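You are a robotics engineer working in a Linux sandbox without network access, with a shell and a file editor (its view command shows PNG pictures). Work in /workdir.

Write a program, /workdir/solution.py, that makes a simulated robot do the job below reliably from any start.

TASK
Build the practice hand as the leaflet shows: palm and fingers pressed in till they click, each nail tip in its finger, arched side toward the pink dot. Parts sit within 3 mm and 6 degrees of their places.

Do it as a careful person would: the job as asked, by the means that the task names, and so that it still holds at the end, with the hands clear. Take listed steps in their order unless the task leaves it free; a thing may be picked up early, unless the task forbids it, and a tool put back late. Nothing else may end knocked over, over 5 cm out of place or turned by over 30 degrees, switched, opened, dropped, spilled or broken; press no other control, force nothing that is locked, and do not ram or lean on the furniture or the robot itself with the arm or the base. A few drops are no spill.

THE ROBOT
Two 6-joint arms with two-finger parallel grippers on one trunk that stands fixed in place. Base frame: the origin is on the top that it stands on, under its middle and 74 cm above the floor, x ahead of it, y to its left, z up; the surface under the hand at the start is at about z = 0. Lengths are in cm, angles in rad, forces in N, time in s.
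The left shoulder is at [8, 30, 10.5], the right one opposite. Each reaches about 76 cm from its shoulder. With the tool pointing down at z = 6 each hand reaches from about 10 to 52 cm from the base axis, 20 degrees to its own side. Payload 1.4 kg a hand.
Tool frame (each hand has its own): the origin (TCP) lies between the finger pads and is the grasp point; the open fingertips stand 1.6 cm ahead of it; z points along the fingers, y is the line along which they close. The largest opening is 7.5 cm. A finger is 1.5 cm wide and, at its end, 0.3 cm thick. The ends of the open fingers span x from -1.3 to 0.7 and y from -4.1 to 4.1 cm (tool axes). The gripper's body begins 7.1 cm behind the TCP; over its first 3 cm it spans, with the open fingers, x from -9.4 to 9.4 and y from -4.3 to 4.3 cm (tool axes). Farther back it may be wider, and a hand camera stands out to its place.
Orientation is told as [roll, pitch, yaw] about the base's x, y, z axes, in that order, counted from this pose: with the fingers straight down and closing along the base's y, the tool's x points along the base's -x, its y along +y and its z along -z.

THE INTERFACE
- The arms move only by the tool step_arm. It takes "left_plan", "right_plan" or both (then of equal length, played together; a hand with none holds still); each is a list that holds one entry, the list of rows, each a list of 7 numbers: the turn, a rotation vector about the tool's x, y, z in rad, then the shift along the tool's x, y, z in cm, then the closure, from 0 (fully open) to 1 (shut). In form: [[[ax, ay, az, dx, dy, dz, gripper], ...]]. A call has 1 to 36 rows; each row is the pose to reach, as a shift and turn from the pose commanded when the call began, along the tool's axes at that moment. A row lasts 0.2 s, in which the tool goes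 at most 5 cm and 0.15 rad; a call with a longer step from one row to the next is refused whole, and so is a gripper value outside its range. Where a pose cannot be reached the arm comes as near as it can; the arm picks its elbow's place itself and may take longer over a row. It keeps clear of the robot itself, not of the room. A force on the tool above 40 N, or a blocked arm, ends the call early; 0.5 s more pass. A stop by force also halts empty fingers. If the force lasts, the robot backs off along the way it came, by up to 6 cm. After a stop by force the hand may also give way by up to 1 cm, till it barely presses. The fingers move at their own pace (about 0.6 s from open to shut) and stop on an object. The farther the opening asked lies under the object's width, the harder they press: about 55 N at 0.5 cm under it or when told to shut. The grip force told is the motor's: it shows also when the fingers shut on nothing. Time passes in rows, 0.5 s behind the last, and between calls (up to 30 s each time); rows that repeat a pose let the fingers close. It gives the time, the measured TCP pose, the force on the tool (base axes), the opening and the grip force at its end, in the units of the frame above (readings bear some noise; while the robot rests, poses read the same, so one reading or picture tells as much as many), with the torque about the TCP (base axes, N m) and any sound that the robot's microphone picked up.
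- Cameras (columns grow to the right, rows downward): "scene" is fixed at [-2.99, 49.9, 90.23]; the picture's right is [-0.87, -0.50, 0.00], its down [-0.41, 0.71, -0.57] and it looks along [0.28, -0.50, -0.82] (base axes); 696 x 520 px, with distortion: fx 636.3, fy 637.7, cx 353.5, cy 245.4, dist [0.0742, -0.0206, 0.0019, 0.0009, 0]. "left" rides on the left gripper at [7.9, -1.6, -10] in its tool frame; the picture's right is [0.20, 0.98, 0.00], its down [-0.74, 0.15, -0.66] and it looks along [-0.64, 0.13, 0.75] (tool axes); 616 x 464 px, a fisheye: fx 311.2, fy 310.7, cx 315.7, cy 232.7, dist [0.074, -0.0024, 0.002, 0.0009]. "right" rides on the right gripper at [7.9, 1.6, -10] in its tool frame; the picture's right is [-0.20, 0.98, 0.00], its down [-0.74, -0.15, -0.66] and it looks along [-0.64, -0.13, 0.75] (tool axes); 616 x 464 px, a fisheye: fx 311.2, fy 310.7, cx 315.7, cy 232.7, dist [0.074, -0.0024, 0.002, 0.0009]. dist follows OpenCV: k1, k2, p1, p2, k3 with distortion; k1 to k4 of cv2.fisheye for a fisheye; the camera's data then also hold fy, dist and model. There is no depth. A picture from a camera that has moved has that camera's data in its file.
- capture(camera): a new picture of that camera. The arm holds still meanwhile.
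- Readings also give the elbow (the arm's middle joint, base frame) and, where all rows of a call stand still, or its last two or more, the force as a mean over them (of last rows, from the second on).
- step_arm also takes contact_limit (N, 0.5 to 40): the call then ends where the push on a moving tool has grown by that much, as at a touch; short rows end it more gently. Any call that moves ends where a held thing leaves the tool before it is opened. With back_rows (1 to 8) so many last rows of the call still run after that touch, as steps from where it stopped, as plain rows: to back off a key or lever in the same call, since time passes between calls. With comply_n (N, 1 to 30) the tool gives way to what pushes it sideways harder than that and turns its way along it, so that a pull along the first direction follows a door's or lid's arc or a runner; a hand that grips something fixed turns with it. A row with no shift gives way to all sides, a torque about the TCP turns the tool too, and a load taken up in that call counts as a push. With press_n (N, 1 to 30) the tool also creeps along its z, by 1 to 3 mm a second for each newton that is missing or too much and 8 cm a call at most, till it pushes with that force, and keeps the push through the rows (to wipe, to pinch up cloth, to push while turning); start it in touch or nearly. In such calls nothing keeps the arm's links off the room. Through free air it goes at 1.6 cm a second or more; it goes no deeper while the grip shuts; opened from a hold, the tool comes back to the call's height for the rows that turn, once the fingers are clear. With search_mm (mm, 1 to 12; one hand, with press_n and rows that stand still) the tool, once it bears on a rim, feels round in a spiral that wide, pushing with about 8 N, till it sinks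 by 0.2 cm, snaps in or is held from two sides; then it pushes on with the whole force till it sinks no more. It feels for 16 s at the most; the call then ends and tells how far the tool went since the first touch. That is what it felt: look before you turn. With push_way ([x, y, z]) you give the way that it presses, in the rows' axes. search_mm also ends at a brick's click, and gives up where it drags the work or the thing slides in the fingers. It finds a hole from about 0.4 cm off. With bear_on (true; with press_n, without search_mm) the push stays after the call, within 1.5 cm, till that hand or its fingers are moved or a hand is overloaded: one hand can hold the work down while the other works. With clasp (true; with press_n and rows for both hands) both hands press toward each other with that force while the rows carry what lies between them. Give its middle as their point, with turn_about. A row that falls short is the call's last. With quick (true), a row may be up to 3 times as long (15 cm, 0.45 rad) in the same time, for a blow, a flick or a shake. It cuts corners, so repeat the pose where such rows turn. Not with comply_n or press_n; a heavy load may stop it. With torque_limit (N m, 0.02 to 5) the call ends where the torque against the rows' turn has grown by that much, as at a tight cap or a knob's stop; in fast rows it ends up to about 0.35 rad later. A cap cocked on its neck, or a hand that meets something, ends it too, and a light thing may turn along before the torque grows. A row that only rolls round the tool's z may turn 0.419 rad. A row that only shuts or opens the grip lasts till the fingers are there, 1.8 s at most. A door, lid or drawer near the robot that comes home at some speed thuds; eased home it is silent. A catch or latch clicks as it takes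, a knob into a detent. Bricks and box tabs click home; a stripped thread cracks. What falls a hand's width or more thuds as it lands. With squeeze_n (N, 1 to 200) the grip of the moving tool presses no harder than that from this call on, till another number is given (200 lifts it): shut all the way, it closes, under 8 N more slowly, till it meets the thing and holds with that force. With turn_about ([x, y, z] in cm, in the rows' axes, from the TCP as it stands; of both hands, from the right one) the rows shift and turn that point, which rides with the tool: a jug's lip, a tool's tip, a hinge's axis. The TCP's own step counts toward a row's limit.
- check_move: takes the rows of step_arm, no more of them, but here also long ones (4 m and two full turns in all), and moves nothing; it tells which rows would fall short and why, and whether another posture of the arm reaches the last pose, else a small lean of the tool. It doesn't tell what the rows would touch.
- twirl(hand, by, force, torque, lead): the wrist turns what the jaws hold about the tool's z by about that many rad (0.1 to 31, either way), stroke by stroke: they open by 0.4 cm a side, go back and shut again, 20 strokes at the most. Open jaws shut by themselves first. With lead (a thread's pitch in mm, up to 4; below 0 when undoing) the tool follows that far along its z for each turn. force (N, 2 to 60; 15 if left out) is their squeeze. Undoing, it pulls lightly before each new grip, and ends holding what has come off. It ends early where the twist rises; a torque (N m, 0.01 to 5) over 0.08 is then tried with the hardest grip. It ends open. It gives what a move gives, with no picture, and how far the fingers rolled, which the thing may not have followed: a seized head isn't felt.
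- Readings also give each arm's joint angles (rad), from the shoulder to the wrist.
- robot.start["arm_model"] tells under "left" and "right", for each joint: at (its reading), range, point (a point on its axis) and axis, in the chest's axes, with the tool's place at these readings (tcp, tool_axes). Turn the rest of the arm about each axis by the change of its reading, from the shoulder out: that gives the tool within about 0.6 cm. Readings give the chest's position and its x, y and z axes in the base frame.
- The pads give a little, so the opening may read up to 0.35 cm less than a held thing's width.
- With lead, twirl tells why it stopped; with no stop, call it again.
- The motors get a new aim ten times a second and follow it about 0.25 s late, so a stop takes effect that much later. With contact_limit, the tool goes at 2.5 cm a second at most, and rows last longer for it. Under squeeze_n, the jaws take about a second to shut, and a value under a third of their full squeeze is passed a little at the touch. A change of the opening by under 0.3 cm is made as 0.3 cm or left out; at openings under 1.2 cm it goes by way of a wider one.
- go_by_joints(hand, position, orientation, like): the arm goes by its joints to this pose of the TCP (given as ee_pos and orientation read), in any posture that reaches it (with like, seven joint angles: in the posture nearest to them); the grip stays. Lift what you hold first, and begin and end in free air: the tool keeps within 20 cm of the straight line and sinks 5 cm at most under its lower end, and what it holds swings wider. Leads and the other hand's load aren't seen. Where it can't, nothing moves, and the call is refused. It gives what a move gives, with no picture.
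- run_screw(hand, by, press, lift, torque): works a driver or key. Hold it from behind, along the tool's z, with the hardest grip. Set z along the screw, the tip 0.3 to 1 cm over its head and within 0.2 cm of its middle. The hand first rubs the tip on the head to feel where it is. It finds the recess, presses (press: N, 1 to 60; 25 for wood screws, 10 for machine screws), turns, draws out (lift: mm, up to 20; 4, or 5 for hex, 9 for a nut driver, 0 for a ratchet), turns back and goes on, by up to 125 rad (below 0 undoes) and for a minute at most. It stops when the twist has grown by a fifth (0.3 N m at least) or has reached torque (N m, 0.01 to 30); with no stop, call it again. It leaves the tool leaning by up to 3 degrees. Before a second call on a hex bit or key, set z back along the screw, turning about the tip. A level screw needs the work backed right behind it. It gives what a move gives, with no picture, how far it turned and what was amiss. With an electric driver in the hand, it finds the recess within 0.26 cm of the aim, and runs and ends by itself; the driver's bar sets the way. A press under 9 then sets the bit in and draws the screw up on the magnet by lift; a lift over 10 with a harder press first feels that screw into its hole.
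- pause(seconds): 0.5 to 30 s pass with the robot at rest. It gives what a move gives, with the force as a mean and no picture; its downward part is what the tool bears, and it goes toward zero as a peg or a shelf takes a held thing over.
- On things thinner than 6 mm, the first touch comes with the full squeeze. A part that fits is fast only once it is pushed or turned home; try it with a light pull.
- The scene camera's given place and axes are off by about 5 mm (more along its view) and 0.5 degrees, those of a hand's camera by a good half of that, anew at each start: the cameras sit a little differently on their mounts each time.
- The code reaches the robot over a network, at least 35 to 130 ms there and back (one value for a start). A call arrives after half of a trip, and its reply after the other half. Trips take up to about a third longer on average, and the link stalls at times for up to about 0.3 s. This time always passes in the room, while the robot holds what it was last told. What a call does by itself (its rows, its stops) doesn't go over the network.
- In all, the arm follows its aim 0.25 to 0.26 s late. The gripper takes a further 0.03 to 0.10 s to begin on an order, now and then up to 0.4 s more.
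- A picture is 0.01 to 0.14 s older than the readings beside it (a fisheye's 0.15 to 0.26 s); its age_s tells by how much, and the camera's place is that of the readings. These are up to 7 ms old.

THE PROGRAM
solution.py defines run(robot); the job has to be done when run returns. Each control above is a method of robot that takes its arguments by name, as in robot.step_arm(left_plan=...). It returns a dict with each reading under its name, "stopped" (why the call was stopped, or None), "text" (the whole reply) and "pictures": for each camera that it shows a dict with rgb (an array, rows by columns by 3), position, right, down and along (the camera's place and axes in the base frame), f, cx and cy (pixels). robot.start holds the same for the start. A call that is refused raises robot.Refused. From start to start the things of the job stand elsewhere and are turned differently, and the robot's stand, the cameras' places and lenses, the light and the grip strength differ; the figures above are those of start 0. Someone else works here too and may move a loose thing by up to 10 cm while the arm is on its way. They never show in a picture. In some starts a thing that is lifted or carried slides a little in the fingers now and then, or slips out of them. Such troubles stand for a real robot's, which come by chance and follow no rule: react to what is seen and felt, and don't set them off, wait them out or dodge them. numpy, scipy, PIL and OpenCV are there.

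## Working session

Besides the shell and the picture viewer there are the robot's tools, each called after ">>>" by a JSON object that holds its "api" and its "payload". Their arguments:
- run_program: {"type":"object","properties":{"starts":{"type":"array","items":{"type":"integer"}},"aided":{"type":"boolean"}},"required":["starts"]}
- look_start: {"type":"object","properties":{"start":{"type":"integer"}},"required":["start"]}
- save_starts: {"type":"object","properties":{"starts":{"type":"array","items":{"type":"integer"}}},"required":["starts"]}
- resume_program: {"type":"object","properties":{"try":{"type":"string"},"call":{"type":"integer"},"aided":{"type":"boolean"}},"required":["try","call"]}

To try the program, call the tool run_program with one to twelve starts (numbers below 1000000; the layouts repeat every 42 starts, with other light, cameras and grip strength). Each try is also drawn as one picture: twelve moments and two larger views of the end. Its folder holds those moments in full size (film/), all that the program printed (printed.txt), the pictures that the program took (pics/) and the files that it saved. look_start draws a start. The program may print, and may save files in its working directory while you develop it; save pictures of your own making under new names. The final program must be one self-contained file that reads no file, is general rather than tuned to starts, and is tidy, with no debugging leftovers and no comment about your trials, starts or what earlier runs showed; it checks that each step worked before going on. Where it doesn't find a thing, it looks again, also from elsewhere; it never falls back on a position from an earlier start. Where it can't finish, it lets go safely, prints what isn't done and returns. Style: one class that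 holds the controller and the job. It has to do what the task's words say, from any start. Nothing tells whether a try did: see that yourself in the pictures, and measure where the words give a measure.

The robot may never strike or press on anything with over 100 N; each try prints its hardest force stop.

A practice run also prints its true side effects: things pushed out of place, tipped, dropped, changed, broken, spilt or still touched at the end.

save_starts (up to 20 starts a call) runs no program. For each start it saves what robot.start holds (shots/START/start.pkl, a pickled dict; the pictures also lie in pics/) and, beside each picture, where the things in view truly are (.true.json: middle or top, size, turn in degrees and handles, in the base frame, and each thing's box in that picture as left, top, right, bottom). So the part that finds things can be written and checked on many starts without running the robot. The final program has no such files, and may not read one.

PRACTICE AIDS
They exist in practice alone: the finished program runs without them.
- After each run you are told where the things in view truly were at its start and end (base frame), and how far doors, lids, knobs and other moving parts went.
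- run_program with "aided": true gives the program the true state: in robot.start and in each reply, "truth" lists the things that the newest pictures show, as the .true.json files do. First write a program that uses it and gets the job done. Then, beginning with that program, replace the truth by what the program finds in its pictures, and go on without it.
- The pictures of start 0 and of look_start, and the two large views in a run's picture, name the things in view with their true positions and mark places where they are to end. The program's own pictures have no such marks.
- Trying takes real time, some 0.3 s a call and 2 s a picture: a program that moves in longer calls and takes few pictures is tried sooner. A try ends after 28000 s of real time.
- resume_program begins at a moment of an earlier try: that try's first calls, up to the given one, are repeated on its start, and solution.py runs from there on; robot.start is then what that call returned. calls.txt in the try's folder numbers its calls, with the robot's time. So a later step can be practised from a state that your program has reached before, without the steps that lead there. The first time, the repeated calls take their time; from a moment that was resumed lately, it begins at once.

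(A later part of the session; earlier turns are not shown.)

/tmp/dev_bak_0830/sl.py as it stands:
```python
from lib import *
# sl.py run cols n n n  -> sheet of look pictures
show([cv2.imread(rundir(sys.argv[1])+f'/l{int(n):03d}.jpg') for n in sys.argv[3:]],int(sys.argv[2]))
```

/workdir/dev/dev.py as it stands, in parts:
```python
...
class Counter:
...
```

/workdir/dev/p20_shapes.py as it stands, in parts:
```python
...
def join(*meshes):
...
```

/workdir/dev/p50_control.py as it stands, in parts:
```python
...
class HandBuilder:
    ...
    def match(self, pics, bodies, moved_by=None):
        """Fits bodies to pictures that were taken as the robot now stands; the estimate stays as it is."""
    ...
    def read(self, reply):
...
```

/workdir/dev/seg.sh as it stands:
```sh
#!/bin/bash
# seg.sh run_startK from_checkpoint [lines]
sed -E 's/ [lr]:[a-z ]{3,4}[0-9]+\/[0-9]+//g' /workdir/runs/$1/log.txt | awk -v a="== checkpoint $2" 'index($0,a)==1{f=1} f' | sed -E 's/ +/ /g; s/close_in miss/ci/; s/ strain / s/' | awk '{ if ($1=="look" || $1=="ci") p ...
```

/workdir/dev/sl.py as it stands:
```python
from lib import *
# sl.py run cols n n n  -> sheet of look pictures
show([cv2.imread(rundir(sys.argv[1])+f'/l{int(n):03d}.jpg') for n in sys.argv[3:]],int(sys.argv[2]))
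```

>>> {"api": "run_program", "payload": {"starts": [220,221,222,223,224,225,226,227,228,229,230,231], "aided": true}}

```text
start 220: the program ran to its end; ended at 1905 s after 929 calls; force stops 0; side effects: none; picture: runs/047_start220/film.png
truly, at the start (base frame, cm): wrist cuff middle [24.3, 0.5, 0.5], turned 170.0 degrees; wrist piece middle [29.8, 19.2, 1.5], turned -89.0 degrees; yellow nail tip middle [32.4, -23.8, 2.2], turned -81.0 degrees; purple nail tip middle [34.5, -37.3, 2.2], turned -81.0 degrees; teal nail tip middle [32.9, -27.2, 2.2], turned -81.0 degrees; blue nail tip middle [34.0, -33.9, 2.2], turned -81.0 degrees; red nail tip middle [33.4, -30.6, 2.2], turned -81.0 degrees; palm middle [55.1, 16.0, 1.7], turned -37.0 degrees; long finger middle [48.8, -37.4, 5.3], turned -77.0 degrees; medium finger middle [45.9, -25.2, 4.8], turned -77.0 degrees; medium finger middle [47.9, -33.4, 4.8], turned -77.0 degrees; short finger middle [22.0, -19.0, 0.9], turned -98.0 degrees; thumb middle [44.9, -5.4, 0.9], turned -17.0 degrees; tip rack middle [33.4, -30.6, 0.7], turned -81.0 degrees; finger rack middle [46.9, -29.3, 0.9], turned -77.0 degrees; hand stand middle [36.0, -10.0, 3.8], turned -90.0 degrees
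truly, at the end (base frame, cm): wrist cuff middle [36.0, -10.1, 1.9], turned -90.0 degrees; wrist piece middle [36.1, -10.1, 3.9], turned -89.0 degrees; yellow nail tip middle [35.8, -9.0, 21.1], turned -90.0 degrees; purple nail tip middle [35.7, -6.8, 20.0], turned -88.0 degrees; teal nail tip middle [35.8, -11.2, 20.0], turned -89.0 degrees; blue nail tip middle [35.9, -13.4, 18.5], turned -89.0 degrees; red nail tip middle [35.6, -3.0, 14.7], turned -89.0 degrees; palm middle [36.0, -8.8, 9.4], turned -89.0 degrees; long finger middle [36.0, -9.0, 16.9], turned -90.0 degrees; medium finger middle [36.0, -6.8, 16.4], turned -88.0 degrees; medium finger middle [36.1, -11.2, 16.4], turned -89.0 degrees; short finger middle [36.1, -13.4, 15.6], turned -89.0 degrees; thumb middle [35.9, -3.6, 11.8], turned -89.0 degrees; tip rack middle [33.7, -30.8, 0.7], turned -81.0 degrees; finger rack middle [46.9, -29.3, 0.9], turned -77.0 degrees
The hand is built.
ODD

start 221: the program ran to its end; ended at 2079 s after 1016 calls; force stops 0; side effects: none; picture: runs/047_start221/film.png
truly, at the start (base frame, cm): wrist cuff middle [14.8, -17.6, 0.5], turned -54.0 degrees; wrist piece middle [14.6, -5.0, 1.5], turned -153.0 degrees; yellow nail tip middle [26.1, -23.6, 2.2], turned -95.0 degrees; purple nail tip middle [24.8, -37.2, 2.2], turned -95.0 degrees; teal nail tip middle [25.7, -27.0, 2.2], turned -95.0 degrees; blue nail tip middle [25.1, -33.8, 2.2], turned -95.0 degrees; red nail tip middle [25.4, -30.4, 2.2], turned -95.0 degrees; palm middle [42.7, 3.9, 1.7], turned 1.0 degrees; long finger middle [33.3, -43.3, 5.3], turned -88.0 degrees; medium finger middle [32.8, -30.7, 4.8], turned -88.0 degrees; medium finger middle [33.1,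 -39.1, 4.8], turned -88.0 degrees; short finger middle [19.2, -45.4, 0.9], turned 125.0 degrees; thumb middle [44.1, -24.8, 0.9], turned 17.0 degrees; finger rack middle [33.0, -34.9, 0.9], turned -88.0 degrees; tip rack middle [25.4, -30.4, 0.7], turned -95.0 degrees; practice hand leaflet middle [60.8, -29.5, 13.3], turned -90.0 degrees
truly, at the end (base frame, cm): wrist cuff middle [31.0, -10.0, 1.9], turned -90.0 degrees; wrist piece middle [31.0, -10.0, 3.9], turned -90.0 degrees; yellow nail tip middle [30.7, -8.9, 21.1], turned -90.0 degrees; purple nail tip middle [30.8, -6.7, 20.0], turned -90.0 degrees; teal nail tip middle [30.7, -11.0, 20.0], turned -90.0 degrees; blue nail tip middle [30.7, -13.3, 18.5], turned -90.0 degrees; red nail tip middle [30.8, -2.9, 14.7], turned -90.0 degrees; palm middle [31.0, -8.7, 9.4], turned -90.0 degrees; long finger middle [31.0, -8.9, 16.9], turned -90.0 degrees; medium finger middle [31.0, -6.7, 16.4], turned -90.0 degrees; medium finger middle [31.0, -11.1, 16.4], turned -90.0 degrees; short finger middle [31.0, -13.3, 15.6], turned -90.0 degrees; thumb middle [31.1, -3.4, 11.8], turned -90.0 degrees; finger rack middle [33.0, -34.9, 0.9], turned -88.0 degrees; tip rack middle [25.4, -30.4, 0.7], turned -94.0 degrees; practice hand leaflet middle [60.8, -29.5, 13.3], turned -90.0 degrees
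The hand is built.
ODD

start 222: the program ran to its end; ended at 1868 s after 931 calls; force stops 0; side effects: none; picture: runs/047_start222/film.png
truly, at the start (base frame, cm): wrist cuff middle [49.0, 11.0, 0.5], turned 153.0 degrees; wrist piece middle [36.5, 18.9, 1.5], turned 90.0 degrees; yellow nail tip middle [14.7, -5.3, 2.2], turned -55.0 degrees; purple nail tip middle [22.5, -16.5, 2.2], turned -55.0 degrees; teal nail tip middle [16.6, -8.1, 2.2], turned -55.0 degrees; blue nail tip middle [20.5, -13.7, 2.2], turned -55.0 degrees; red nail tip middle [18.6, -10.9, 2.2], turned -55.0 degrees; palm middle [21.2, 27.7, 1.7], turned -179.0 degrees; long finger middle [44.5, -24.0, 5.3], turned -86.0 degrees; medium finger middle [43.5, -11.4, 4.8], turned -86.0 degrees; medium finger middle [44.2, -19.8, 4.8], turned -86.0 degrees; short finger middle [33.5, -14.6, 0.9], turned -134.0 degrees; thumb middle [23.8, 7.4, 0.9], turned 175.0 degrees; finger rack middle [43.9, -15.6, 0.9], turned -86.0 degrees; practice hand leaflet middle [61.3, -28.6, 13.3], turned -94.0 degrees; hand stand middle [36.0, 5.0, 3.8], turned -90.0 degrees
truly, at the end (base frame, cm): wrist cuff middle [36.0, 5.0, 1.9], turned 91.0 degrees; wrist piece middle [36.0, 5.0, 3.9], turned 91.0 degrees; yellow nail tip middle [35.7, 6.1, 21.1], turned -90.0 degrees; purple nail tip middle [35.7, 8.3, 20.0], turned -91.0 degrees; teal nail tip middle [35.7, 3.9, 20.0], turned -91.0 degrees; blue nail tip middle [35.7, 1.7, 18.5], turned -90.0 degrees; red nail tip middle [35.7, 12.1, 14.7], turned -91.0 degrees; palm middle [36.0, 6.3, 9.4], turned -90.0 degrees; long finger middle [36.0, 6.1, 16.9], turned -90.0 degrees; medium finger middle [36.0, 8.3, 16.4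], turned -91.0 degrees; medium finger middle [36.0, 3.9, 16.4], turned -90.0 degrees; short finger middle [36.0, 1.7, 15.6], turned -90.0 degrees; thumb middle [36.0, 11.5, 11.8], turned -91.0 degrees; practice hand leaflet middle [61.3, -28.6, 13.3], turned -94.0 degrees; finger rack middle [43.8, -15.6, 0.9], turned -86.0 degrees
short finger: the jaws didn't close on the short finger
The hand is built.
ODD

start 223: the program ran to its end; ended at 1831 s after 945 calls; force stops 0; side effects: none; picture: runs/047_start223/film.png
truly, at the start (base frame, cm): wrist cuff middle [48.3, 33.2, 0.5], turned 93.0 degrees; wrist piece middle [31.2, 45.7, 1.5], turned 27.0 degrees; yellow nail tip middle [34.7, 3.4, 2.2], turned -99.0 degrees; purple nail tip middle [32.5, -10.0, 2.2], turned -99.0 degrees; teal nail tip middle [34.2, 0.1, 2.2], turned -99.0 degrees; blue nail tip middle [33.1, -6.6, 2.2], turned -99.0 degrees; red nail tip middle [33.6, -3.3, 2.2], turned -99.0 degrees; palm middle [15.4, 49.2, 1.7], turned -139.0 degrees; long finger middle [41.4, -6.9, 5.3], turned -103.0 degrees; medium finger middle [44.2, 5.3, 4.8], turned -103.0 degrees; medium finger middle [42.3, -2.9, 4.8], turned -103.0 degrees; short finger middle [15.3, 5.0, 0.9], turned -47.0 degrees; thumb middle [49.2, 20.1, 0.9], turned -171.0 degrees; hand stand middle [36.0, 25.0, 3.8], turned -90.0 degrees; tip rack middle [33.6, -3.3, 0.7], turned -99.0 degrees; finger rack middle [43.3, 1.2, 0.9], turned -103.0 degrees
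truly, at the end (base frame, cm): wrist cuff middle [36.1, 25.2, 1.9], turned -91.0 degrees; wrist piece middle [36.1, 25.2, 3.9], turned -91.0 degrees; yellow nail tip middle [35.8, 26.3, 21.1], turned -92.0 degrees; purple nail tip middle [35.9, 28.4, 20.0], turned -94.0 degrees; teal nail tip middle [35.7, 24.0, 20.0], turned -91.0 degrees; blue nail tip middle [35.7, 21.8, 18.5], turned -91.0 degrees; red nail tip middle [35.9, 32.3, 14.7], turned -91.0 degrees; palm middle [36.1, 26.5, 9.4], turned -91.0 degrees; long finger middle [36.1, 26.2, 16.9], turned -92.0 degrees; medium finger middle [36.1, 28.4, 16.4], turned -94.0 degrees; medium finger middle [36.0, 24.0, 16.4], turned -91.0 degrees; short finger middle [36.0, 21.8, 15.6], turned -91.0 degrees; thumb middle [36.2, 31.7, 11.8], turned -91.0 degrees; hand stand middle [36.1, 25.1, 3.8], turned -91.0 degrees
The hand is built.
ODD

start 224: the program ran to its end; ended at 1864 s after 876 calls; force stops 0; side effects: none; picture: runs/047_start224/film.png
truly, at the start (base frame, cm): wrist cuff middle [29.8, 20.9, 0.5], turned -2.0 degrees; wrist piece middle [34.8, 29.9, 1.5], turned -130.0 degrees; yellow nail tip middle [11.1, -9.5, 2.2], turned -65.0 degrees; teal nail tip middle [12.6, -12.6, 2.2], turned -65.0 degrees; palm middle [42.6, 7.5, 1.7], turned 62.0 degrees; long finger middle [31.3, -22.6, 5.3], turned -128.0 degrees; medium finger middle [39.0, -12.6, 4.8], turned -128.0 degrees; medium finger middle [33.9, -19.3, 4.8], turned -128.0 degrees; short finger middle [29.5, -34.3, 0.9], turned -68.0 degrees; thumb middle [13.1, 18.5, 0.9], turned 170.0 degrees; finger rack middle [36.4, -15.9, 0.9], turned -128.0 degrees; hand stand middle [26.0, 10.0, 3.8], turned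 -90.0 degrees; practice hand leaflet middle [61.4, -7.7, 13.3], turned -90.0 degrees; tip rack middle [14.1, -15.6, 0.7], turned -65.0 degrees
truly, at the end (base frame, cm): wrist cuff middle [26.0, 10.0, 1.9], turned -89.0 degrees; wrist piece middle [26.0, 10.0, 3.9], turned 90.0 degrees; yellow nail tip middle [25.7, 11.1, 21.1], turned -90.0 degrees; purple nail tip middle [25.7, 13.3, 20.0], turned -92.0 degrees; teal nail tip middle [25.7, 8.9, 20.0], turned -90.0 degrees; blue nail tip middle [25.7, 6.7, 18.5], turned -89.0 degrees; red nail tip middle [25.7, 17.1, 14.7], turned -90.0 degrees; palm middle [26.0, 11.3, 9.4], turned -90.0 degrees; long finger middle [26.0, 11.1, 16.9], turned -90.0 degrees; medium finger middle [26.0, 13.3, 16.4], turned -92.0 degrees; medium finger middle [26.0, 8.9, 16.4], turned -90.0 degrees; short finger middle [26.0, 6.7, 15.6], turned -90.0 degrees; thumb middle [26.0, 16.5, 11.8], turned -90.0 degrees; finger rack middle [36.4, -16.0, 0.9], turned -128.0 degrees
The hand is built.
ODD

start 225: the program ran to its end; ended at 1609 s after 812 calls; force stops 0; side effects: none; picture: runs/047_start225/film.png
truly, at the start (base frame, cm): wrist cuff middle [28.3, 30.0, 0.5], turned -157.0 degrees; wrist piece middle [23.1, 12.9, 1.5], turned -176.0 degrees; yellow nail tip middle [30.9, -0.6, 2.2], turned -90.0 degrees; purple nail tip middle [31.0, -14.2, 2.2], turned -90.0 degrees; teal nail tip middle [30.9, -4.0, 2.2], turned -90.0 degrees; blue nail tip middle [31.0, -10.8, 2.2], turned -90.0 degrees; red nail tip middle [31.0, -7.4, 2.2], turned -90.0 degrees; palm middle [40.8, 46.0, 1.7], turned -144.0 degrees; long finger middle [43.7, -17.4, 5.3], turned -70.0 degrees; medium finger middle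 [39.4, -5.5, 4.8], turned -70.0 degrees; medium finger middle [42.3, -13.4, 4.8], turned -70.0 degrees; short finger middle [20.4, 4.0, 0.9], turned 94.0 degrees; thumb middle [25.3, -22.0, 0.9], turned 77.0 degrees; hand stand middle [36.0, 15.0, 3.8], turned -90.0 degrees; finger rack middle [40.8, -9.5, 0.9], turned -70.0 degrees; practice hand leaflet middle [62.6, -19.7, 13.3], turned -77.0 degrees
truly, at the end (base frame, cm): wrist cuff middle [36.0, 15.1, 1.9], turned 90.0 degrees; wrist piece middle [36.0, 15.1, 3.9], turned 90.0 degrees; yellow nail tip middle [35.8, 16.2, 21.1], turned -91.0 degrees; purple nail tip middle [35.8, 18.3, 20.0], turned -89.0 degrees; teal nail tip middle [35.7, 13.9, 20.0], turned -91.0 degrees; blue nail tip middle [35.7, 11.7, 18.5], turned -91.0 degrees; palm middle [36.1, 16.3, 9.4], turned -91.0 degrees; long finger middle [36.1, 16.1, 16.9], turned -91.0 degrees; medium finger middle [36.1, 18.3, 16.4], turned -89.0 degrees; medium finger middle [36.0, 13.9, 16.4], turned -91.0 degrees; short finger middle [36.0, 11.7, 15.6], turned -91.0 degrees; hand stand middle [36.0, 15.0, 3.8], turned -90.0 degrees
The hand is built.
ODD

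start 226: the program ran to its end; ended at 2489 s after 1236 calls; force stops 0; side effects: none; picture: runs/047_start226/film.png
truly, at the start (base frame, cm): wrist cuff middle [22.7, 21.3, 0.5], turned 14.0 degrees; wrist piece middle [33.2, 34.9, 1.5], turned -65.0 degrees; yellow nail tip middle [21.1, 8.5, 2.2], turned -76.0 degrees; purple nail tip middle [24.5, -4.6, 2.2], turned -76.0 degrees; teal nail tip middle [22.0, 5.2, 2.2], turned -76.0 degrees; blue nail tip middle [23.7, -1.3, 2.2], turned -76.0 degrees; red nail tip middle [22.8, 1.9, 2.2], turned -76.0 degrees; palm middle [44.9, 29.9, 1.7], turned -78.0 degrees; long finger middle [45.6, -12.4, 5.3], turned -69.0 degrees; medium finger middle [41.1, -0.6, 4.8], turned -69.0 degrees; medium finger middle [44.1, -8.5, 4.8], turned -69.0 degrees; short finger middle [45.9, -24.5, 0.9], turned 118.0 degrees; thumb middle [24.4, -16.0, 0.9], turned 97.0 degrees; hand stand middle [36.0, 15.0, 3.8], turned -90.0 degrees; finger rack middle [42.6, -4.5, 0.9], turned -69.0 degrees; tip rack middle [22.8, 1.9, 0.7], turned -76.0 degrees
truly, at the end (base frame, cm): wrist cuff middle [36.0, 15.0, 1.9], turned -91.0 degrees; wrist piece middle [36.0, 15.1, 3.9], turned -90.0 degrees; yellow nail tip middle [35.8, 16.2, 21.1], turned -92.0 degrees; purple nail tip middle [35.8, 18.4, 20.0], turned -91.0 degrees; teal nail tip middle [35.8, 14.0, 20.0], turned -91.0 degrees; blue nail tip middle [35.7, 11.8, 18.5], turned -91.0 degrees; red nail tip middle [31.1, -16.9, 0.2], turned 77.0 degrees; palm middle [36.1, 16.4, 9.4], turned -91.0 degrees; long finger middle [36.1, 16.2, 16.9], turned -92.0 degrees; medium finger middle [36.1, 18.4, 16.4], turned -91.0 degrees; medium finger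 middle [36.0, 14.0, 16.4], turned -91.0 degrees; short finger middle [36.0, 11.8, 15.6], turned -91.0 degrees; thumb middle [36.2, 21.6, 11.8], turned -90.0 degrees
red nail: the red nail isn't where it was
red nail: the red nail isn't where it was
red nail: the red nail isn't where it was
red nail: the red nail slipped out of the right hand
red nail: the jaws didn't close on the red nail
the red nail couldn't be put in its place
Not done: red nail
ODD red:392,-41,-144/168/90

start 227: the program ran to its end; ended at 1837 s after 862 calls; force stops 0; side effects: none; picture: runs/047_start227/film.png
truly, at the start (base frame, cm): wrist cuff middle [21.7, -1.9, 0.5], turned 23.0 degrees; wrist piece middle [24.8, 19.9, 1.5], turned 150.0 degrees; yellow nail tip middle [15.3, -11.0, 2.2], turned -77.0 degrees; palm middle [53.1, 5.0, 1.7], turned -77.0 degrees; long finger middle [48.0, -33.4, 5.3], turned -79.0 degrees; medium finger middle [45.5, -21.0, 4.8], turned -79.0 degrees; medium finger middle [47.1, -29.3, 4.8], turned -79.0 degrees; short finger middle [46.2, -45.6, 0.9], turned 68.0 degrees; thumb middle [24.0, -31.6, 0.9], turned -77.0 degrees; finger rack middle [46.3, -25.2, 0.9], turned -79.0 degrees; hand stand middle [36.0, -5.0, 3.8], turned -90.0 degrees; tip rack middle [16.9, -17.7, 0.7], turned -77.0 degrees; practice hand leaflet middle [68.9, -27.1, 13.3], turned -96.0 degrees
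truly, at the end (base frame, cm): wrist cuff middle [36.0, -5.0, 1.9], turned 90.0 degrees; wrist piece middle [36.0, -5.0, 3.9], turned 91.0 degrees; yellow nail tip middle [35.8, -3.8, 21.1], turned -93.0 degrees; purple nail tip middle [35.8, -1.7, 20.0], turned -91.0 degrees; teal nail tip middle [35.7, -6.1, 20.0], turned -92.0 degrees; blue nail tip middle [35.7, -8.3, 18.5], turned -90.0 degrees; red nail tip middle [35.8, 2.1, 14.7], turned -91.0 degrees; palm middle [36.0, -3.7, 9.4], turned -91.0 degrees; long finger middle [36.0, -3.9, 16.9], turned -93.0 degrees; medium finger middle [36.1, -1.7, 16.4], turned -91.0 degrees; medium finger middle [36.0, -6.1, 16.4], turned -92.0 degrees; short finger middle [36.0, -8.3, 15.6], turned -90.0 degrees; thumb middle [36.1, 1.5, 11.8], turned -91.0 degrees; finger rack middle [46.3, -25.2, 0.9], turned -79.0 degrees; tip rack middle [16.8, -17.9, 0.7], turned -76.0 degrees
short finger: the short finger isn't where it was
The hand is built.
ODD

start 228: the program ran to its end; ended at 1921 s after 932 calls; force stops 0; side effects: none; picture: runs/047_start228/film.png
truly, at the start (base frame, cm): wrist cuff middle [43.2, 8.2, 0.5], turned 86.0 degrees; wrist piece middle [54.4, 4.9, 1.5], turned -1.0 degrees; yellow nail tip middle [30.0, -16.2, 2.2], turned -86.0 degrees; purple nail tip middle [31.0, -29.7, 2.2], turned -86.0 degrees; teal nail tip middle [30.3, -19.6, 2.2], turned -86.0 degrees; blue nail tip middle [30.8, -26.3, 2.2], turned -86.0 degrees; red nail tip middle [30.5, -22.9, 2.2], turned -86.0 degrees; palm middle [29.5, 25.7, 1.7], turned -106.0 degrees; long finger middle [44.1, -38.6, 5.3], turned -68.0 degrees; medium finger middle [39.5, -26.9, 4.8], turned -68.0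 degrees; medium finger middle [42.6, -34.7, 4.8], turned -68.0 degrees; short finger middle [17.2, -10.2, 0.9], turned -28.0 degrees; thumb middle [23.7, 5.3, 0.9], turned -115.0 degrees; finger rack middle [41.0, -30.8, 0.9], turned -68.0 degrees; tip rack middle [30.5, -22.9, 0.7], turned -86.0 degrees; practice hand leaflet middle [61.2, -36.0, 13.3], turned -86.0 degrees
truly, at the end (base frame, cm): wrist cuff middle [36.0, -5.0, 1.9], turned 89.0 degrees; wrist piece middle [36.0, -5.0, 3.9], turned -88.0 degrees; yellow nail tip middle [35.7, -3.9, 21.1], turned -90.0 degrees; purple nail tip middle [35.8, -1.7, 20.0], turned -89.0 degrees; teal nail tip middle [35.7, -6.1, 20.0], turned -91.0 degrees; blue nail tip middle [35.7, -8.3, 18.5], turned -91.0 degrees; red nail tip middle [35.8, 2.1, 14.7], turned -91.0 degrees; palm middle [36.0, -3.7, 9.4], turned -90.0 degrees; long finger middle [36.0, -3.9, 16.9], turned -90.0 degrees; medium finger middle [36.0, -1.7, 16.4], turned -89.0 degrees; medium finger middle [36.0, -6.1, 16.4], turned -91.0 degrees; short finger middle [36.0, -8.3, 15.6], turned -91.0 degrees; thumb middle [36.1, 1.6, 11.8], turned -91.0 degrees; finger rack middle [40.9, -30.9, 0.9], turned -69.0 degrees; tip rack middle [30.6, -22.8, 0.7], turned -87.0 degrees; practice hand leaflet middle [61.2, -36.0, 13.3], turned -86.0 degrees
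The hand is built.
ODD

start 229: the program ran to its end; ended at 1612 s after 829 calls; force stops 0; side effects: none; picture: runs/047_start229/film.png
truly, at the start (base frame, cm): wrist cuff middle [38.6, 25.7, 0.5], turned -124.0 degrees; wrist piece middle [20.6, 33.9, 1.5], turned -98.0 degrees; yellow nail tip middle [27.3, -10.4, 2.2], turned -90.0 degrees; purple nail tip middle [27.3, -24.0, 2.2], turned -90.0 degrees; teal nail tip middle [27.3, -13.8, 2.2], turned -90.0 degrees; blue nail tip middle [27.3, -20.6, 2.2], turned -90.0 degrees; red nail tip middle [27.3, -17.2, 2.2], turned -90.0 degrees; palm middle [51.3, 3.3, 1.7], turned -81.0 degrees; long finger middle [41.4, -27.8, 5.3], turned -77.0 degrees; medium finger middle [38.5, -15.5, 4.8], turned -77.0 degrees; medium finger middle [40.4, -23.7, 4.8], turned -77.0 degrees; short finger middle [23.6, 5.8, 0.9], turned -178.0 degrees; thumb middle [19.8, -9.5, 0.9], turned 154.0 degrees; finger rack middle [39.5, -19.6, 0.9], turned -77.0 degrees; tip rack middle [27.3, -17.2, 0.7], turned -90.0 degrees; practice hand leaflet middle [61.4, -29.1, 13.3], turned -80.0 degrees
truly, at the end (base frame, cm): wrist cuff middle [36.0, 5.0, 1.9], turned 90.0 degrees; wrist piece middle [36.0, 5.0, 3.9], turned 91.0 degrees; yellow nail tip middle [35.7, 6.1, 21.1], turned -91.0 degrees; purple nail tip middle [35.7, 8.3, 20.0], turned -90.0 degrees; teal nail tip middle [35.7, 3.9, 20.0], turned -90.0 degrees; blue nail tip middle [35.8, 1.7, 18.5], turned -90.0 degrees; red nail tip middle [35.7, 12.1, 14.7], turned -89.0 degrees; palm middle [36.0, 6.3, 9.4], turned -90.0 degrees; long finger middle [36.0, 6.1, 16.9], turned -91.0 degrees; medium finger middle [36.0, 8.3, 16.4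], turned -90.0 degrees; medium finger middle [36.0, 3.9, 16.4], turned -90.0 degrees; short finger middle [36.0, 1.7, 15.6], turned -90.0 degrees; thumb middle [36.0, 11.5, 11.8], turned -89.0 degrees; finger rack middle [39.4, -19.5, 0.9], turned -77.0 degrees; tip rack middle [27.2, -17.3, 0.7], turned -90.0 degrees; practice hand leaflet middle [61.4, -29.1, 13.3], turned -80.0 degrees
The hand is built.
ODD

start 230: the program ran to its end; ended at 2130 s after 1011 calls; force stops 0; side effects: none; picture: runs/047_start230/film.png
truly, at the start (base frame, cm): wrist cuff middle [53.2, 9.3, 0.5], turned -69.0 degrees; wrist piece middle [38.4, 8.2, 1.5], turned 105.0 degrees; yellow nail tip middle [26.7, -23.2, 2.2], turned -100.0 degrees; purple nail tip middle [24.3, -36.5, 2.2], turned -100.0 degrees; teal nail tip middle [26.1, -26.5, 2.2], turned -100.0 degrees; blue nail tip middle [24.9, -33.2, 2.2], turned -100.0 degrees; red nail tip middle [25.5, -29.9, 2.2], turned -100.0 degrees; palm middle [13.2, -15.7, 1.7], turned -44.0 degrees; long finger middle [34.8, -36.0, 5.3], turned -108.0 degrees; medium finger middle [38.6, -24.0, 4.8], turned -108.0 degrees; medium finger middle [36.0, -32.0, 4.8], turned -108.0 degrees; short finger middle [45.0, -31.4, 0.9], turned -177.0 degrees; thumb middle [37.7, -44.9, 0.9], turned 83.0 degrees; finger rack middle [37.3, -28.0, 0.9], turned -108.0 degrees; tip rack middle [25.5, -29.9, 0.7], turned -100.0 degrees; practice hand leaflet middle [62.0, -32.3, 13.3], turned -84.0 degrees
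truly, at the end (base frame, cm): wrist cuff middle [31.0, -5.0, 1.9], turned -90.0 degrees; wrist piece middle [31.0, -5.0, 3.9], turned 91.0 degrees; yellow nail tip middle [30.7, -3.9, 21.1], turned -90.0 degrees; purple nail tip middle [30.7, -1.7, 20.0], turned -92.0 degrees; blue nail tip middle [30.7, -8.3, 18.5], turned -91.0 degrees; red nail tip middle [30.8, 2.1, 14.7], turned -90.0 degrees; palm middle [31.0, -3.7, 9.4], turned -90.0 degrees; long finger middle [31.0, -3.9, 16.9], turned -90.0 degrees; medium finger middle [31.0, -1.7, 16.4], turned -92.0 degrees; medium finger middle [31.0, -6.1, 16.4], turned -90.0 degrees; short finger middle [31.0, -8.3, 15.6], turned -91.0 degrees; thumb middle [31.0, 1.5, 11.8], turned -90.0 degrees; tip rack middle [25.7, -29.9, 0.7], turned -100.0 degrees; finger rack middle [37.2, -28.0, 0.9], turned -108.0 degrees; practice hand leaflet middle [62.0, -32.3, 13.3], turned -84.0 degrees
The hand is built.
ODD yel:0,0,1/0/3

start 231: the program ran to its end; ended at 2228 s after 986 calls; force stops 0; side effects: none; picture: runs/047_start231/film.png
truly, at the start (base frame, cm): wrist cuff middle [28.1, 26.9, 0.5], turned -57.0 degrees; wrist piece middle [39.3, 14.4, 1.5], turned -149.0 degrees; yellow nail tip middle [24.3, -16.6, 2.2], turned -93.0 degrees; purple nail tip middle [23.5, -30.1, 2.2], turned -93.0 degrees; teal nail tip middle [24.1, -20.0, 2.2], turned -93.0 degrees; blue nail tip middle [23.7, -26.7, 2.2], turned -93.0 degrees; red nail tip middle [23.9, -23.3, 2.2], turned -93.0 degrees; palm middle [57.3, 7.0, 1.7], turned 69.0 degrees; long finger middle [37.0, -36.5, 5.3], turned -95.0 degrees; medium finger middle [38.1, -24.0, 4.8], turned -95.0 degrees; medium finger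 middle [37.4, -32.4, 4.8], turned -95.0 degrees; short finger middle [49.1, -29.5, 0.9], turned -19.0 degrees; finger rack middle [37.7, -28.2, 0.9], turned -95.0 degrees; tip rack middle [23.9, -23.3, 0.7], turned -93.0 degrees; practice hand leaflet middle [66.1, -26.0, 13.3], turned -104.0 degrees; hand stand middle [36.0, -5.0, 3.8], turned -90.0 degrees
truly, at the end (base frame, cm): wrist cuff middle [36.0, -5.0, 1.9], turned -90.0 degrees; wrist piece middle [36.1, -5.0, 3.9], turned 90.0 degrees; yellow nail tip middle [35.7, -3.9, 21.1], turned -91.0 degrees; purple nail tip middle [35.8, -1.7, 20.0], turned -92.0 degrees; teal nail tip middle [35.7, -6.0, 20.0], turned -91.0 degrees; blue nail tip middle [35.7, -8.3, 18.5], turned -91.0 degrees; red nail tip middle [35.8, 2.1, 14.7], turned -90.0 degrees; palm middle [36.0, -3.7, 9.4], turned -91.0 degrees; long finger middle [36.0, -3.9, 16.9], turned -91.0 degrees; medium finger middle [36.0, -1.7, 16.4], turned -92.0 degrees; medium finger middle [36.0, -6.1, 16.4], turned -91.0 degrees; short finger middle [36.0, -8.3, 15.6], turned -91.0 degrees; thumb middle [36.1, 1.6, 11.8], turned -90.0 degrees; finger rack middle [37.7, -28.2, 0.9], turned -95.0 degrees; tip rack middle [24.0, -23.8, 0.7], turned -94.0 degrees
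The hand is built.
ODD
```

```bash
cd /workdir/dev; W=260 ./seg.sh 047_start226 short 60
```

```text
== checkpoint short finger: call 519 t=1001
 TRUE short finger 0,0,0/0/0 stand [36.0, 15.0] -90.0
 way 298 207
 look 113 tip ra q0.83 try0 s2; look 114 red na q0.75 try0 s0;pick red nail left 4.0 tool z [ 0. 0.342 -0.94 ] y [-1. 0. 0.]
 look 115 tip ra q0.84 try0 s3; ci 2.2 [ 1.676 -0.317 0.269]; ci 0 [-0.177 0.718 0.264]; grasp width 1.01 1.0
 look 116 tip ra q0.84 try0 s2; look 117 tip ra q0.84 tryj0.00 s1; look 118 tip ra q0.60 tryj0.63 s59; jam [466. 284.]
 look 119 red na q0.75 try0 s4;held 1.4 False
 look 120 red na q0.76 try0 s20; look 121 red na q0.74 try0 s15; peck 0 miss ( 0.4 -0.8 -1.6|-0.3 -0.1 -0.0) off ( 0.5 -3.0 2.8|-0.3 0.0 0.1)
 look 122 red na q0.69 try0 s24; peck 1 miss ( 0.4 2.2 6.3| 1.1 -0.4 -0.0) off ( -0.1 0.2 -0.5|-1.3 0.7 0.9)
 look 123 red na q0.75 try1 s17; peck 2 miss ( -1.5 1.6 5.6| 1.1 -0.2 0.1) off ( -1.7 -0.8 -0.1|-5.8 1.6 -0.9)
 look 124 red na q0.77 try1 s12; peck 3 miss ( -0.4 1.8 5.7| 1.0 -0.1 0.2) off ( -0.6 -2.6 -0.1|-10.8 1.1 1.6)
 look 125 red na q0.73 try0 s16; peck 4 miss ( 0.8 1.1 5.6| 1.1 -0.3 0.2) off ( -0.1 0.2 -0.6|-0.1 1.1 0.8)
 wriggle 1 ( -0.3 1.6 -1.0|-0.4 0.9 3.5)
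 wriggle -1 ( 0.9 1.7 -1.6| 0.3 1.0 -1.5)
 wriggle 2 ( -0.6 1.5 -1.5|-0.1 1.1 6.1)
 wriggle -2 ( 1.1 1.2 -2.0|-0.1 1.0 -4.4)
 wriggle 3 ( -3.8 -9.9 -12.3|-3.1 2.3 8.3)
 look 126 red na q0.71 try1 s21; peck 5 miss ( 0.6 -3.5 0.6|-0.1 0.0 -0.2) off ( 0.7 -8.1 -4.6|-3.0 2.4 1.8)
 ! 579 step_arm stopped in row 17 (left hand): the held thing left the tool; the commanded pose is now the measured one {'heard': 'thud', 'stopped in row 17 (left hand)': 'the held thing left the tool; the commanded pose is now the measured one'}
red nail: the red nail slipped out of the left hand
 look 127 red na q0.15 try8 s2;red nail: the red nail doesn't show in its place
 search 128 red n+1.8/61,1.8/61
 search 129 red n+2.0/67,2.0/67
 look 130 red na q0.67 try0 s0; arch 0.68 0.64 -> 0.04
pick red nail left 101.7 tool z [-0.208 -0.978 0. ] y [0. 0. 1.]
 look 131 red na q0.65 try1 s4; ci 2.2 [ 1.163 -0.452 -0.188]; ci 0 [ 0.698 0.155 -1.764]; grasp width 3.43 3.52
 look 132 red na q0.76 try0 s3;held inf None
 search 133 red n+2.0/63,1.9/63
 look 134 red na q0.64 try0 s1; arch 0.69 0.54 -> 0.15
pick red nail left 101.7 tool z [-0.208 -0.978 0. ] y [0. 0. 1.]
 look 135 red na q0.63 try0 s2; ci 2.2 [ 0.273 -0.743 -0.57 ]; ci 0 [ 0.727 -0.11 -2.142]; grasp width 3.43 3.52
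 look 136 red na q0.77 try0 s5;held inf None
 search 137 red n+2.0/69,2.0/69
 look 138 red na q0.69 try0 s0; arch 0.70 0.65 -> 0.05
pick red nail left 101.7 tool z [-0.208 -0.978 0. ] y [0. 0. 1.]
 look 139 red na q0.63 try0 s3; ci 2.2 [-0.638 -1.082 -0.942]; ci 0 [ 1.413 0.774 -2.062]; grasp width 3.43 3.52
 look 140 red na q0.76 try0 s5;held inf None
 search 141 red n+1.8/62,1.8/62
 look 142 red na q0.62 try8 s0; arch 0.64 0.54 -> 0.10
pick red nail left 101.7 tool z [-0.208 -0.978 0. ] y [0. 0. 1.]
 look 143 red na q0.66 try0 s2; ci 2.2 [-0.307 0.378 -0.215]; ci 0 [ 1.272 1.209 -2.29 ]; grasp width 3.43 3.52
 look 144 red na q0.58 try8 s0;held inf None
 search 145 red n+1.8/62,1.8/62
 look 146 red na q0.63 try8 s1; arch 0.65 0.49 -> 0.16
pick red nail left 101.7 tool z [-0.208 -0.978 0. ] y [0. 0. 1.]
 look 147 red na q0.68 try0 s2; ci 2.2 [-0.859 -0.17 -0.88 ]; ci 0 [ 2.12 0.526 -2.326]; ci 0 [ 0.241 0.314 -2.115]; grasp width 3.43 3.52
 look 148 red na q0.66 try3 s6;held inf None
 search 149 red n+2.0/67,2.0/67
 look 150 red na q0.68 try0 s0; arch 0.70 0.64 -> 0.06
pick red nail left 101.7 tool z [-0.208 -0.978 0. ] y [0. 0. 1.]
 look 151 red na q0.67 try1 s5; ci 2.2 [ 0.914 -0.955 -0.186]; ci 0 [-0.392 1.08 -2.289]; grasp width 3.43 3.52
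 look 152 red na q0.72 try0 s3;held inf None
 search 153 red n+1.9/59,1.9/59
 look 154 red na q0.64 try8 s4; arch 0.67 0.52 -> 0.15
pick red nail left 101.7 tool z [-0.208 -0.978 0. ] y [0. 0. 1.]
 look 155 red na q0.67 try0 s1; ci 2.2 [ 0.148 0.365 -0.877]; ci 0 [-0.514 -0.176 -1.821]; grasp width 3.43 3.52
 look 156 red na q0.74 try0 s3;held inf None
 search 157 red n+1.8/67,1.8/67
 look 158 red na q0.67 try0 s0; arch 0.68 0.65 -> 0.03
pick red nail left 101.7 tool z [-0.208 -0.978 0. ] y [0. 0. 1.]
```

```bash
cd /workdir/dev; W=200 ./seg.sh 047_start226 short 400 | grep -v -E '^ (search|tamp|peck|down|look [0-9]+ (purp|yell|teal|blue))' | sed -n '48,140p' | awk '{print substr($0,1,190)}' | grep -v -E 'purple|yellow|teal|blue|tip ra|^ way|push' | head -70; python sl.py 047_start226 2 121 122 123 124 125 126
```

```text
 look 155 red na q0.67 try0 s1; ci 2.2 [ 0.148 0.365 -0.877]; ci 0 [-0.514 -0.176 -1.821]; grasp width 3.43 3.52
 look 156 red na q0.74 try0 s3;held inf None
 look 158 red na q0.67 try0 s0; arch 0.68 0.65 -> 0.03
pick red nail left 101.7 tool z [-0.208 -0.978 0. ] y [0. 0. 1.]
 look 159 red na q0.65 try1 s3; ci 2.2 [ 0.731 -1.232 -0.188]; ci 0 [ 0.102 0.609 -2.153]; grasp width 3.43 3.52
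 look 160 red na q0.77 try0 s4;== checkpoint red nail: call 756 t=1507
 TRUE red nail -76,-87,-108/-67/90 stand [36.0, 15.0] -90.0
held 1.5 False
held 1.2 False
 look 208 red na q0.62 try8 s0; arch 0.61 0.59 -> 0.02
pick red nail left 14.8 tool z [0.208 0.978 0. ] y [0. 0. 1.]
 look 209 red na q0.59 try8a s3; ci 2.2 [ 1.76 -0.528 -0.019]; ci 0 [ 0.571 -0.354 -3.546]; grasp width 3.43 3.52
 look 210 red na q0.77 try0 s6;held inf None
 look 212 red na q0.62 try8 s0; arch 0.63 0.55 -> 0.08
pick red nail left 14.7 tool z [-0.208 0.978 0. ] y [ 0. 0. -1.]
 look 213 red na q0.56 try8 s7; ci 2.2 [-0.747 -0.966 0.219]; ci 0 [ 1.476 -0.173 -2.348]; grasp width 3.43 3.52
 look 214 red na q0.62 try8 s13;held inf 13.4
 look 215 red na q0.59 try8 s3; look 216 red na q0.35 try8 s1;red nail: the red nail isn't where it was
held inf 13.3
 look 217 red na q0.60 try8 s2; look 218 red na q0.40 try8a s0;red nail: the red nail isn't where it was
held inf 13.2
 look 219 red na q0.58 try8 s0; look 220 red na q0.42 try8a s0;red nail: the red nail isn't where it was
held inf 13.1
 look 221 red na q0.62 try8 s0; look 222 red na q0.55 try8 s4; arch 0.55 0.40 -> 0.23
 ci 2.2 [-0.092 -0.513 0.558]; ci 0 [ 0.645 0.85 -0.086]; grasp width 0.94 1.2
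 ! 1086 step_arm stopped in row 2 (right hand): the held thing left the tool; the commanded pose is now the measured one {'stopped in row 2 (right hand)': 'the held thing left the tool; the 
red nail: the red nail slipped out of the right hand
 ! 1091 step_arm None {'heard': 'thud'}
 look 231 red na q0.63 try8 s0; arch 0.65 0.54 -> 0.11
pick red nail right 101.7 tool z [ 0.208 -0.978 0. ] y [ 0. 0. -1.]
 look 232 red na q0.64 try0 s2; ci 2.2 [ 0.474 0.639 -0.932]; ci 0 [-0.126 -0.649 -1.671]; grasp width 3.43 3.52
 look 233 red na q0.77 try0 s4;held inf None
 look 235 red na q0.68 try8a s4; arch 0.69 0.57 -> 0.12
pick red nail right 101.8 tool z [ 0.208 -0.978 0. ] y [ 0. 0. -1.]
 look 236 red na q0.73 try0 s5; ci 2.2 [ 0.428 0.189 -0.024]; ci 0 [-0.03 0.085 -1.034]; grasp width 0.0 3.52
red nail: the jaws didn't close on the red nail
 look 238 red na q0.67 try0 s0; arch 0.68 0.61 -> 0.07
pick red nail right 102.2 tool z [-0.208 -0.978 0. ] y [ 0. 0. -1.]
 look 239 red na q0.73 try0 s1; ci 2.2 [-0.838 0.216 0.014]; ci 0 [ 0.346 -1.128 -0.507]; grasp width 3.43 3.52
 look 240 red na q0.68 try0 s1;held inf None
 look 242 red na q0.63 try8 s3; arch 0.66 0.54 -> 0.12
pick red nail right 101.9 tool z [ 0.208 -0.978 0. ] y [ 0. 0. -1.]
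 look 243 red na q0.61 try8a s11; ci 2.2 [ 0.4 -0.953 -1.344]; ci 0 [ 1.254 2.242 -2.772]; ci 0 [-0.638 -0.672 -2.705]; grasp width 3.43 3.52
 look 244 red na q0.57 try8 s3;held inf None
 look 246 red na q0.65 try0 s5; arch 0.67 0.53 -> 0.14
pick red nail right 101.7 tool z [ 0.208 -0.978 0. ] y [ 0. 0. -1.]
 look 247 red na q0.63 try8a s7; ci 2.2 [-0.362 -0.291 -0.67 ]; ci 0 [ 1.499 1.09 -1.794]; grasp width 3.43 3.52
 look 248 red na q0.59 try8 s6;held inf None
 look 250 red na q0.65 try0 s1; arch 0.68 0.57 -> 0.11
pick red nail right 101.7 tool z [ 0.208 -0.978 0. ] y [ 0. 0. -1.]
 look 251 red na q0.63 try8 s6; ci 2.2 [ 1.32 0.641 -1.404]; ci 0 [ 0.566 -0.115 -3.727]; grasp width 3.43 3.52
 look 252 red na q0.73 try0 s6;held inf None
== checkpoint red nail: call 1234 t=2485
 TRUE red nail 392,-41,-144/168/90 stand [36.1, 15.1] -91.0
the red nail couldn't be put in its place
Not done: red nail
 END cuf:1,-1,0/0/0 wri:0,-1,0/1/0 pal:0,-0,0/0/0 ind:0,-1,1/0/0 mid:0,-0,0/-1/0 rin:0,-1,1/0/0 thu:1,-0,0/1/0 sho:0,-0,0/0/0 red:392,-41,-144/168/90 pur:0,-0,1/0/0 yel:0,-0,1/-1/0 tea:0,0,1
ODD red:392,-41,-144/168/90
```

View /workdir/out/a.png

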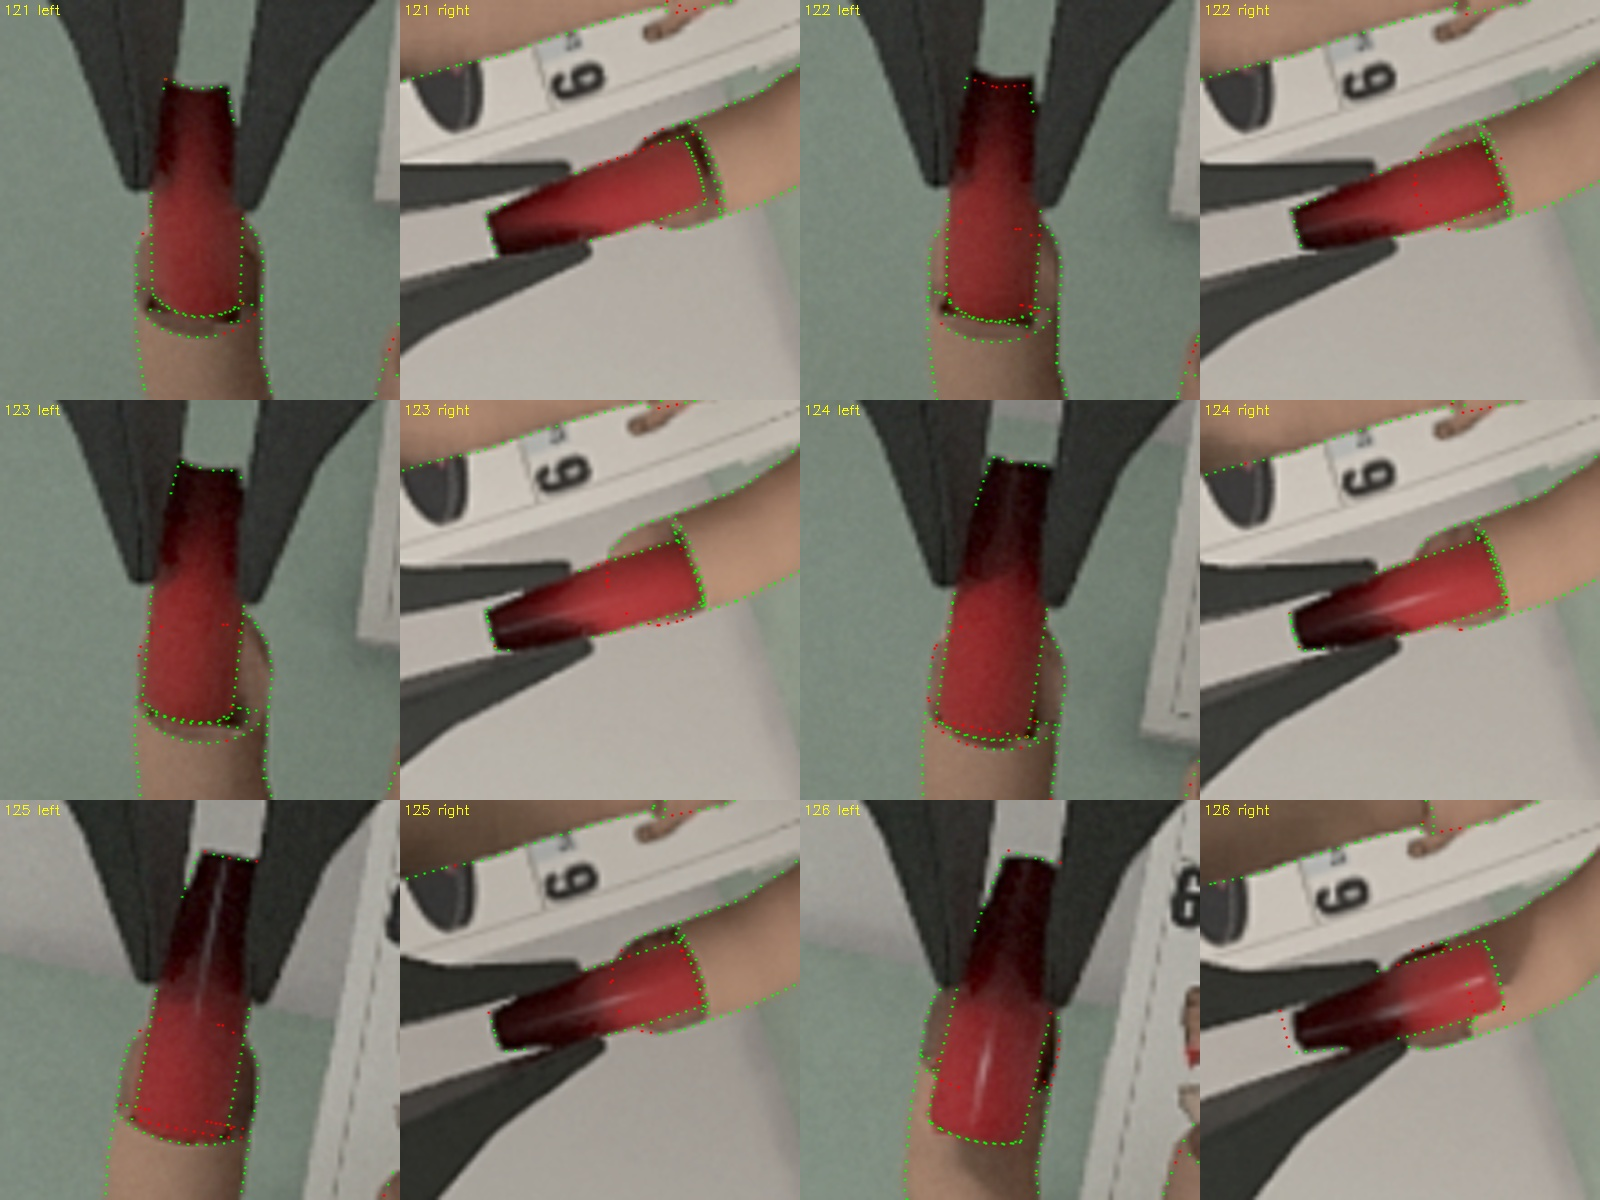

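```bash
cd /workdir/dev; cat > ns.py <<'EOF'
import glob,re,sys,collections
import numpy as np
num=lambda s:[float(x) for x in re.findall(r'-?\d+\.\d+',s)]
rows=[]
for run in sys.argv[1:]:
  for d in sorted(glob.glob(f'/workdir/runs/{run}_start*')):
    try: L=open(d+'/log.txt').read().splitlines()
    except: continue
    name=None; w=None; cur=None
    for l in L:
        if l.startswith('pick'): name=l.split()[1] if 'nail' in l else None
        if 'grasp width' in l: w=float(l.split()[3])
        m=re.match(r' +peck (\d) miss (.*) off (.*)',l)
        if m and name:
            if m.group(1)=='0': cur=dict(run=d.split('/')[-1],name=name,grip='edge' if w>0.5 else 'face',p=[]); rows.append(cur)
            cur['p'].append((num(m.group(2)),num(m.group(3))))
for g in('face','edge'):
    R=[r for r in rows if r['grip']==g]
    n=[sum(o[2]<1.5 and o[2]>-3.5 and m[2]>3 for m,o in r['p']) for r in R]
    print(g,len(R),'rim hits',sorted(collections.Counter(n).items()))
    ok=np.array([r['p'][-1][1] for r,k in zip(R,n) if k==0]); print('  ok mean',ok.mean(0).round(2),'sd',ok.std(0).round(2))
    al=np.array([r['p'][0][1] for r,k in zip(R,n) if k==0]); print('  aloft mean',al.mean(0).round(2),'sd',al.std(0).round(2))
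    for r,k in zip(R,n):
        if k: print('  ',r['run'],r['name'],' '.join('(%.1f %.1f %.1f|%.1f %.1f %.1f)'%tuple(o) for m,o in r['p'][:5]))
EOF
python ns.py 035 037 040 045 047
```

```text
face 161 rim hits [(0, 151), (1, 6), (2, 2), (6, 1), (9, 1)]
  ok mean [-0.08  0.19 -7.07 -0.58 -0.02  0.23] sd [0.33 0.21 0.84 0.38 0.38 0.57]
  aloft mean [-0.32 -2.17  2.49 -0.14 -0.03  0.29] sd [1.09 0.91 1.13 0.29 0.55 0.64]
   037_start105 blue (0.7 -1.7 2.5|0.8 -1.2 -0.4) (-1.1 0.8 -0.9|0.3 1.1 0.0)
   037_start112 teal (0.2 -2.1 1.1|-0.1 -0.4 -1.1) (-0.8 1.2 -0.4|0.8 0.2 0.2) (-0.1 0.7 -0.6|1.0 0.4 0.2)
   037_start112 blue (-0.4 -1.8 1.6|0.8 -0.1 -0.2) (0.1 1.7 -2.1|0.7 0.2 0.1) (-0.8 0.8 -0.6|1.1 0.7 -0.2)
   037_start86 teal (-0.2 -2.4 3.0|-0.8 1.0 1.2) (2.2 0.2 0.4|0.4 -0.5 0.7) (-0.1 -0.1 -7.2|-0.3 -0.1 0.1)
   037_start92 blue (0.9 -1.8 3.8|0.2 -0.6 -0.2) (0.3 0.3 0.1|1.0 -0.0 -0.5) (0.6 1.5 -7.9|-0.4 -0.2 -0.4)
   045_start143 blue (1.6 -1.4 2.0|2.0 -2.1 -1.2) (-0.3 0.9 -1.8|0.4 -0.0 -0.1) (0.7 1.5 -2.6|0.6 -0.1 0.0) (1.3 0.8 -0.3|1.8 -1.2 -0.4) (0.1 0.1 -0.6|1.2 -0.8 -0.3)
   047_start220 red (-0.0 -1.9 4.7|0.2 -0.5 0.0) (1.8 0.2 0.1|0.0 0.2 0.1) (0.2 0.3 -6.7|-0.2 -0.2 0.7)
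   047_start224 yellow (-1.6 -2.4 0.9|-0.2 -0.7 0.2) (0.5 0.5 -0.6|0.3 0.8 0.2)
   047_start228 blue (0.0 -2.1 4.3|0.7 -0.4 -0.2) (0.2 0.8 -1.2|1.2 -0.3 -0.5)
   047_start231 blue (-1.6 -2.0 3.8|0.2 -0.0 -0.4) (-0.3 0.9 -0.4|0.8 0.5 -0.2) (0.4 -0.0 -0.1|1.1 -0.0 -0.1) (-0.1 -0.5 -0.1|0.6 0.4 0.2) (-1.1 -0.8 -0.3|0.8 3.4 0.2)
edge 31 rim hits [(0, 28), (1, 2), (4, 1)]
  ok mean [ 0.03  0.17 -6.96 -0.72  0.03 -0.08] sd [0.33 0.33 0.82 0.66 0.36 0.41]
  aloft mean [ 0.49 -1.93  3.67  0.04 -0.08  0.14] sd [0.86 0.55 1.2  0.54 0.34 0.69]
   047_start223 yellow (1.0 -2.2 3.8|-0.6 -0.3 -0.2) (2.0 1.0 0.2|1.1 -0.4 0.0) (-0.5 0.1 -6.4|-0.8 -0.2 0.0)
   047_start223 blue (0.7 -2.9 4.7|-0.9 0.2 -0.4) (0.7 0.6 -1.8|1.2 -0.3 -0.1)
   047_start226 red (0.5 -3.0 2.8|-0.3 0.0 0.1) (-0.1 0.2 -0.5|-1.3 0.7 0.9) (-1.7 -0.8 -0.1|-5.8 1.6 -0.9) (-0.6 -2.6 -0.1|-10.8 1.1 1.6) (-0.1 0.2 -0.6|-0.1 1.1 0.8)
```

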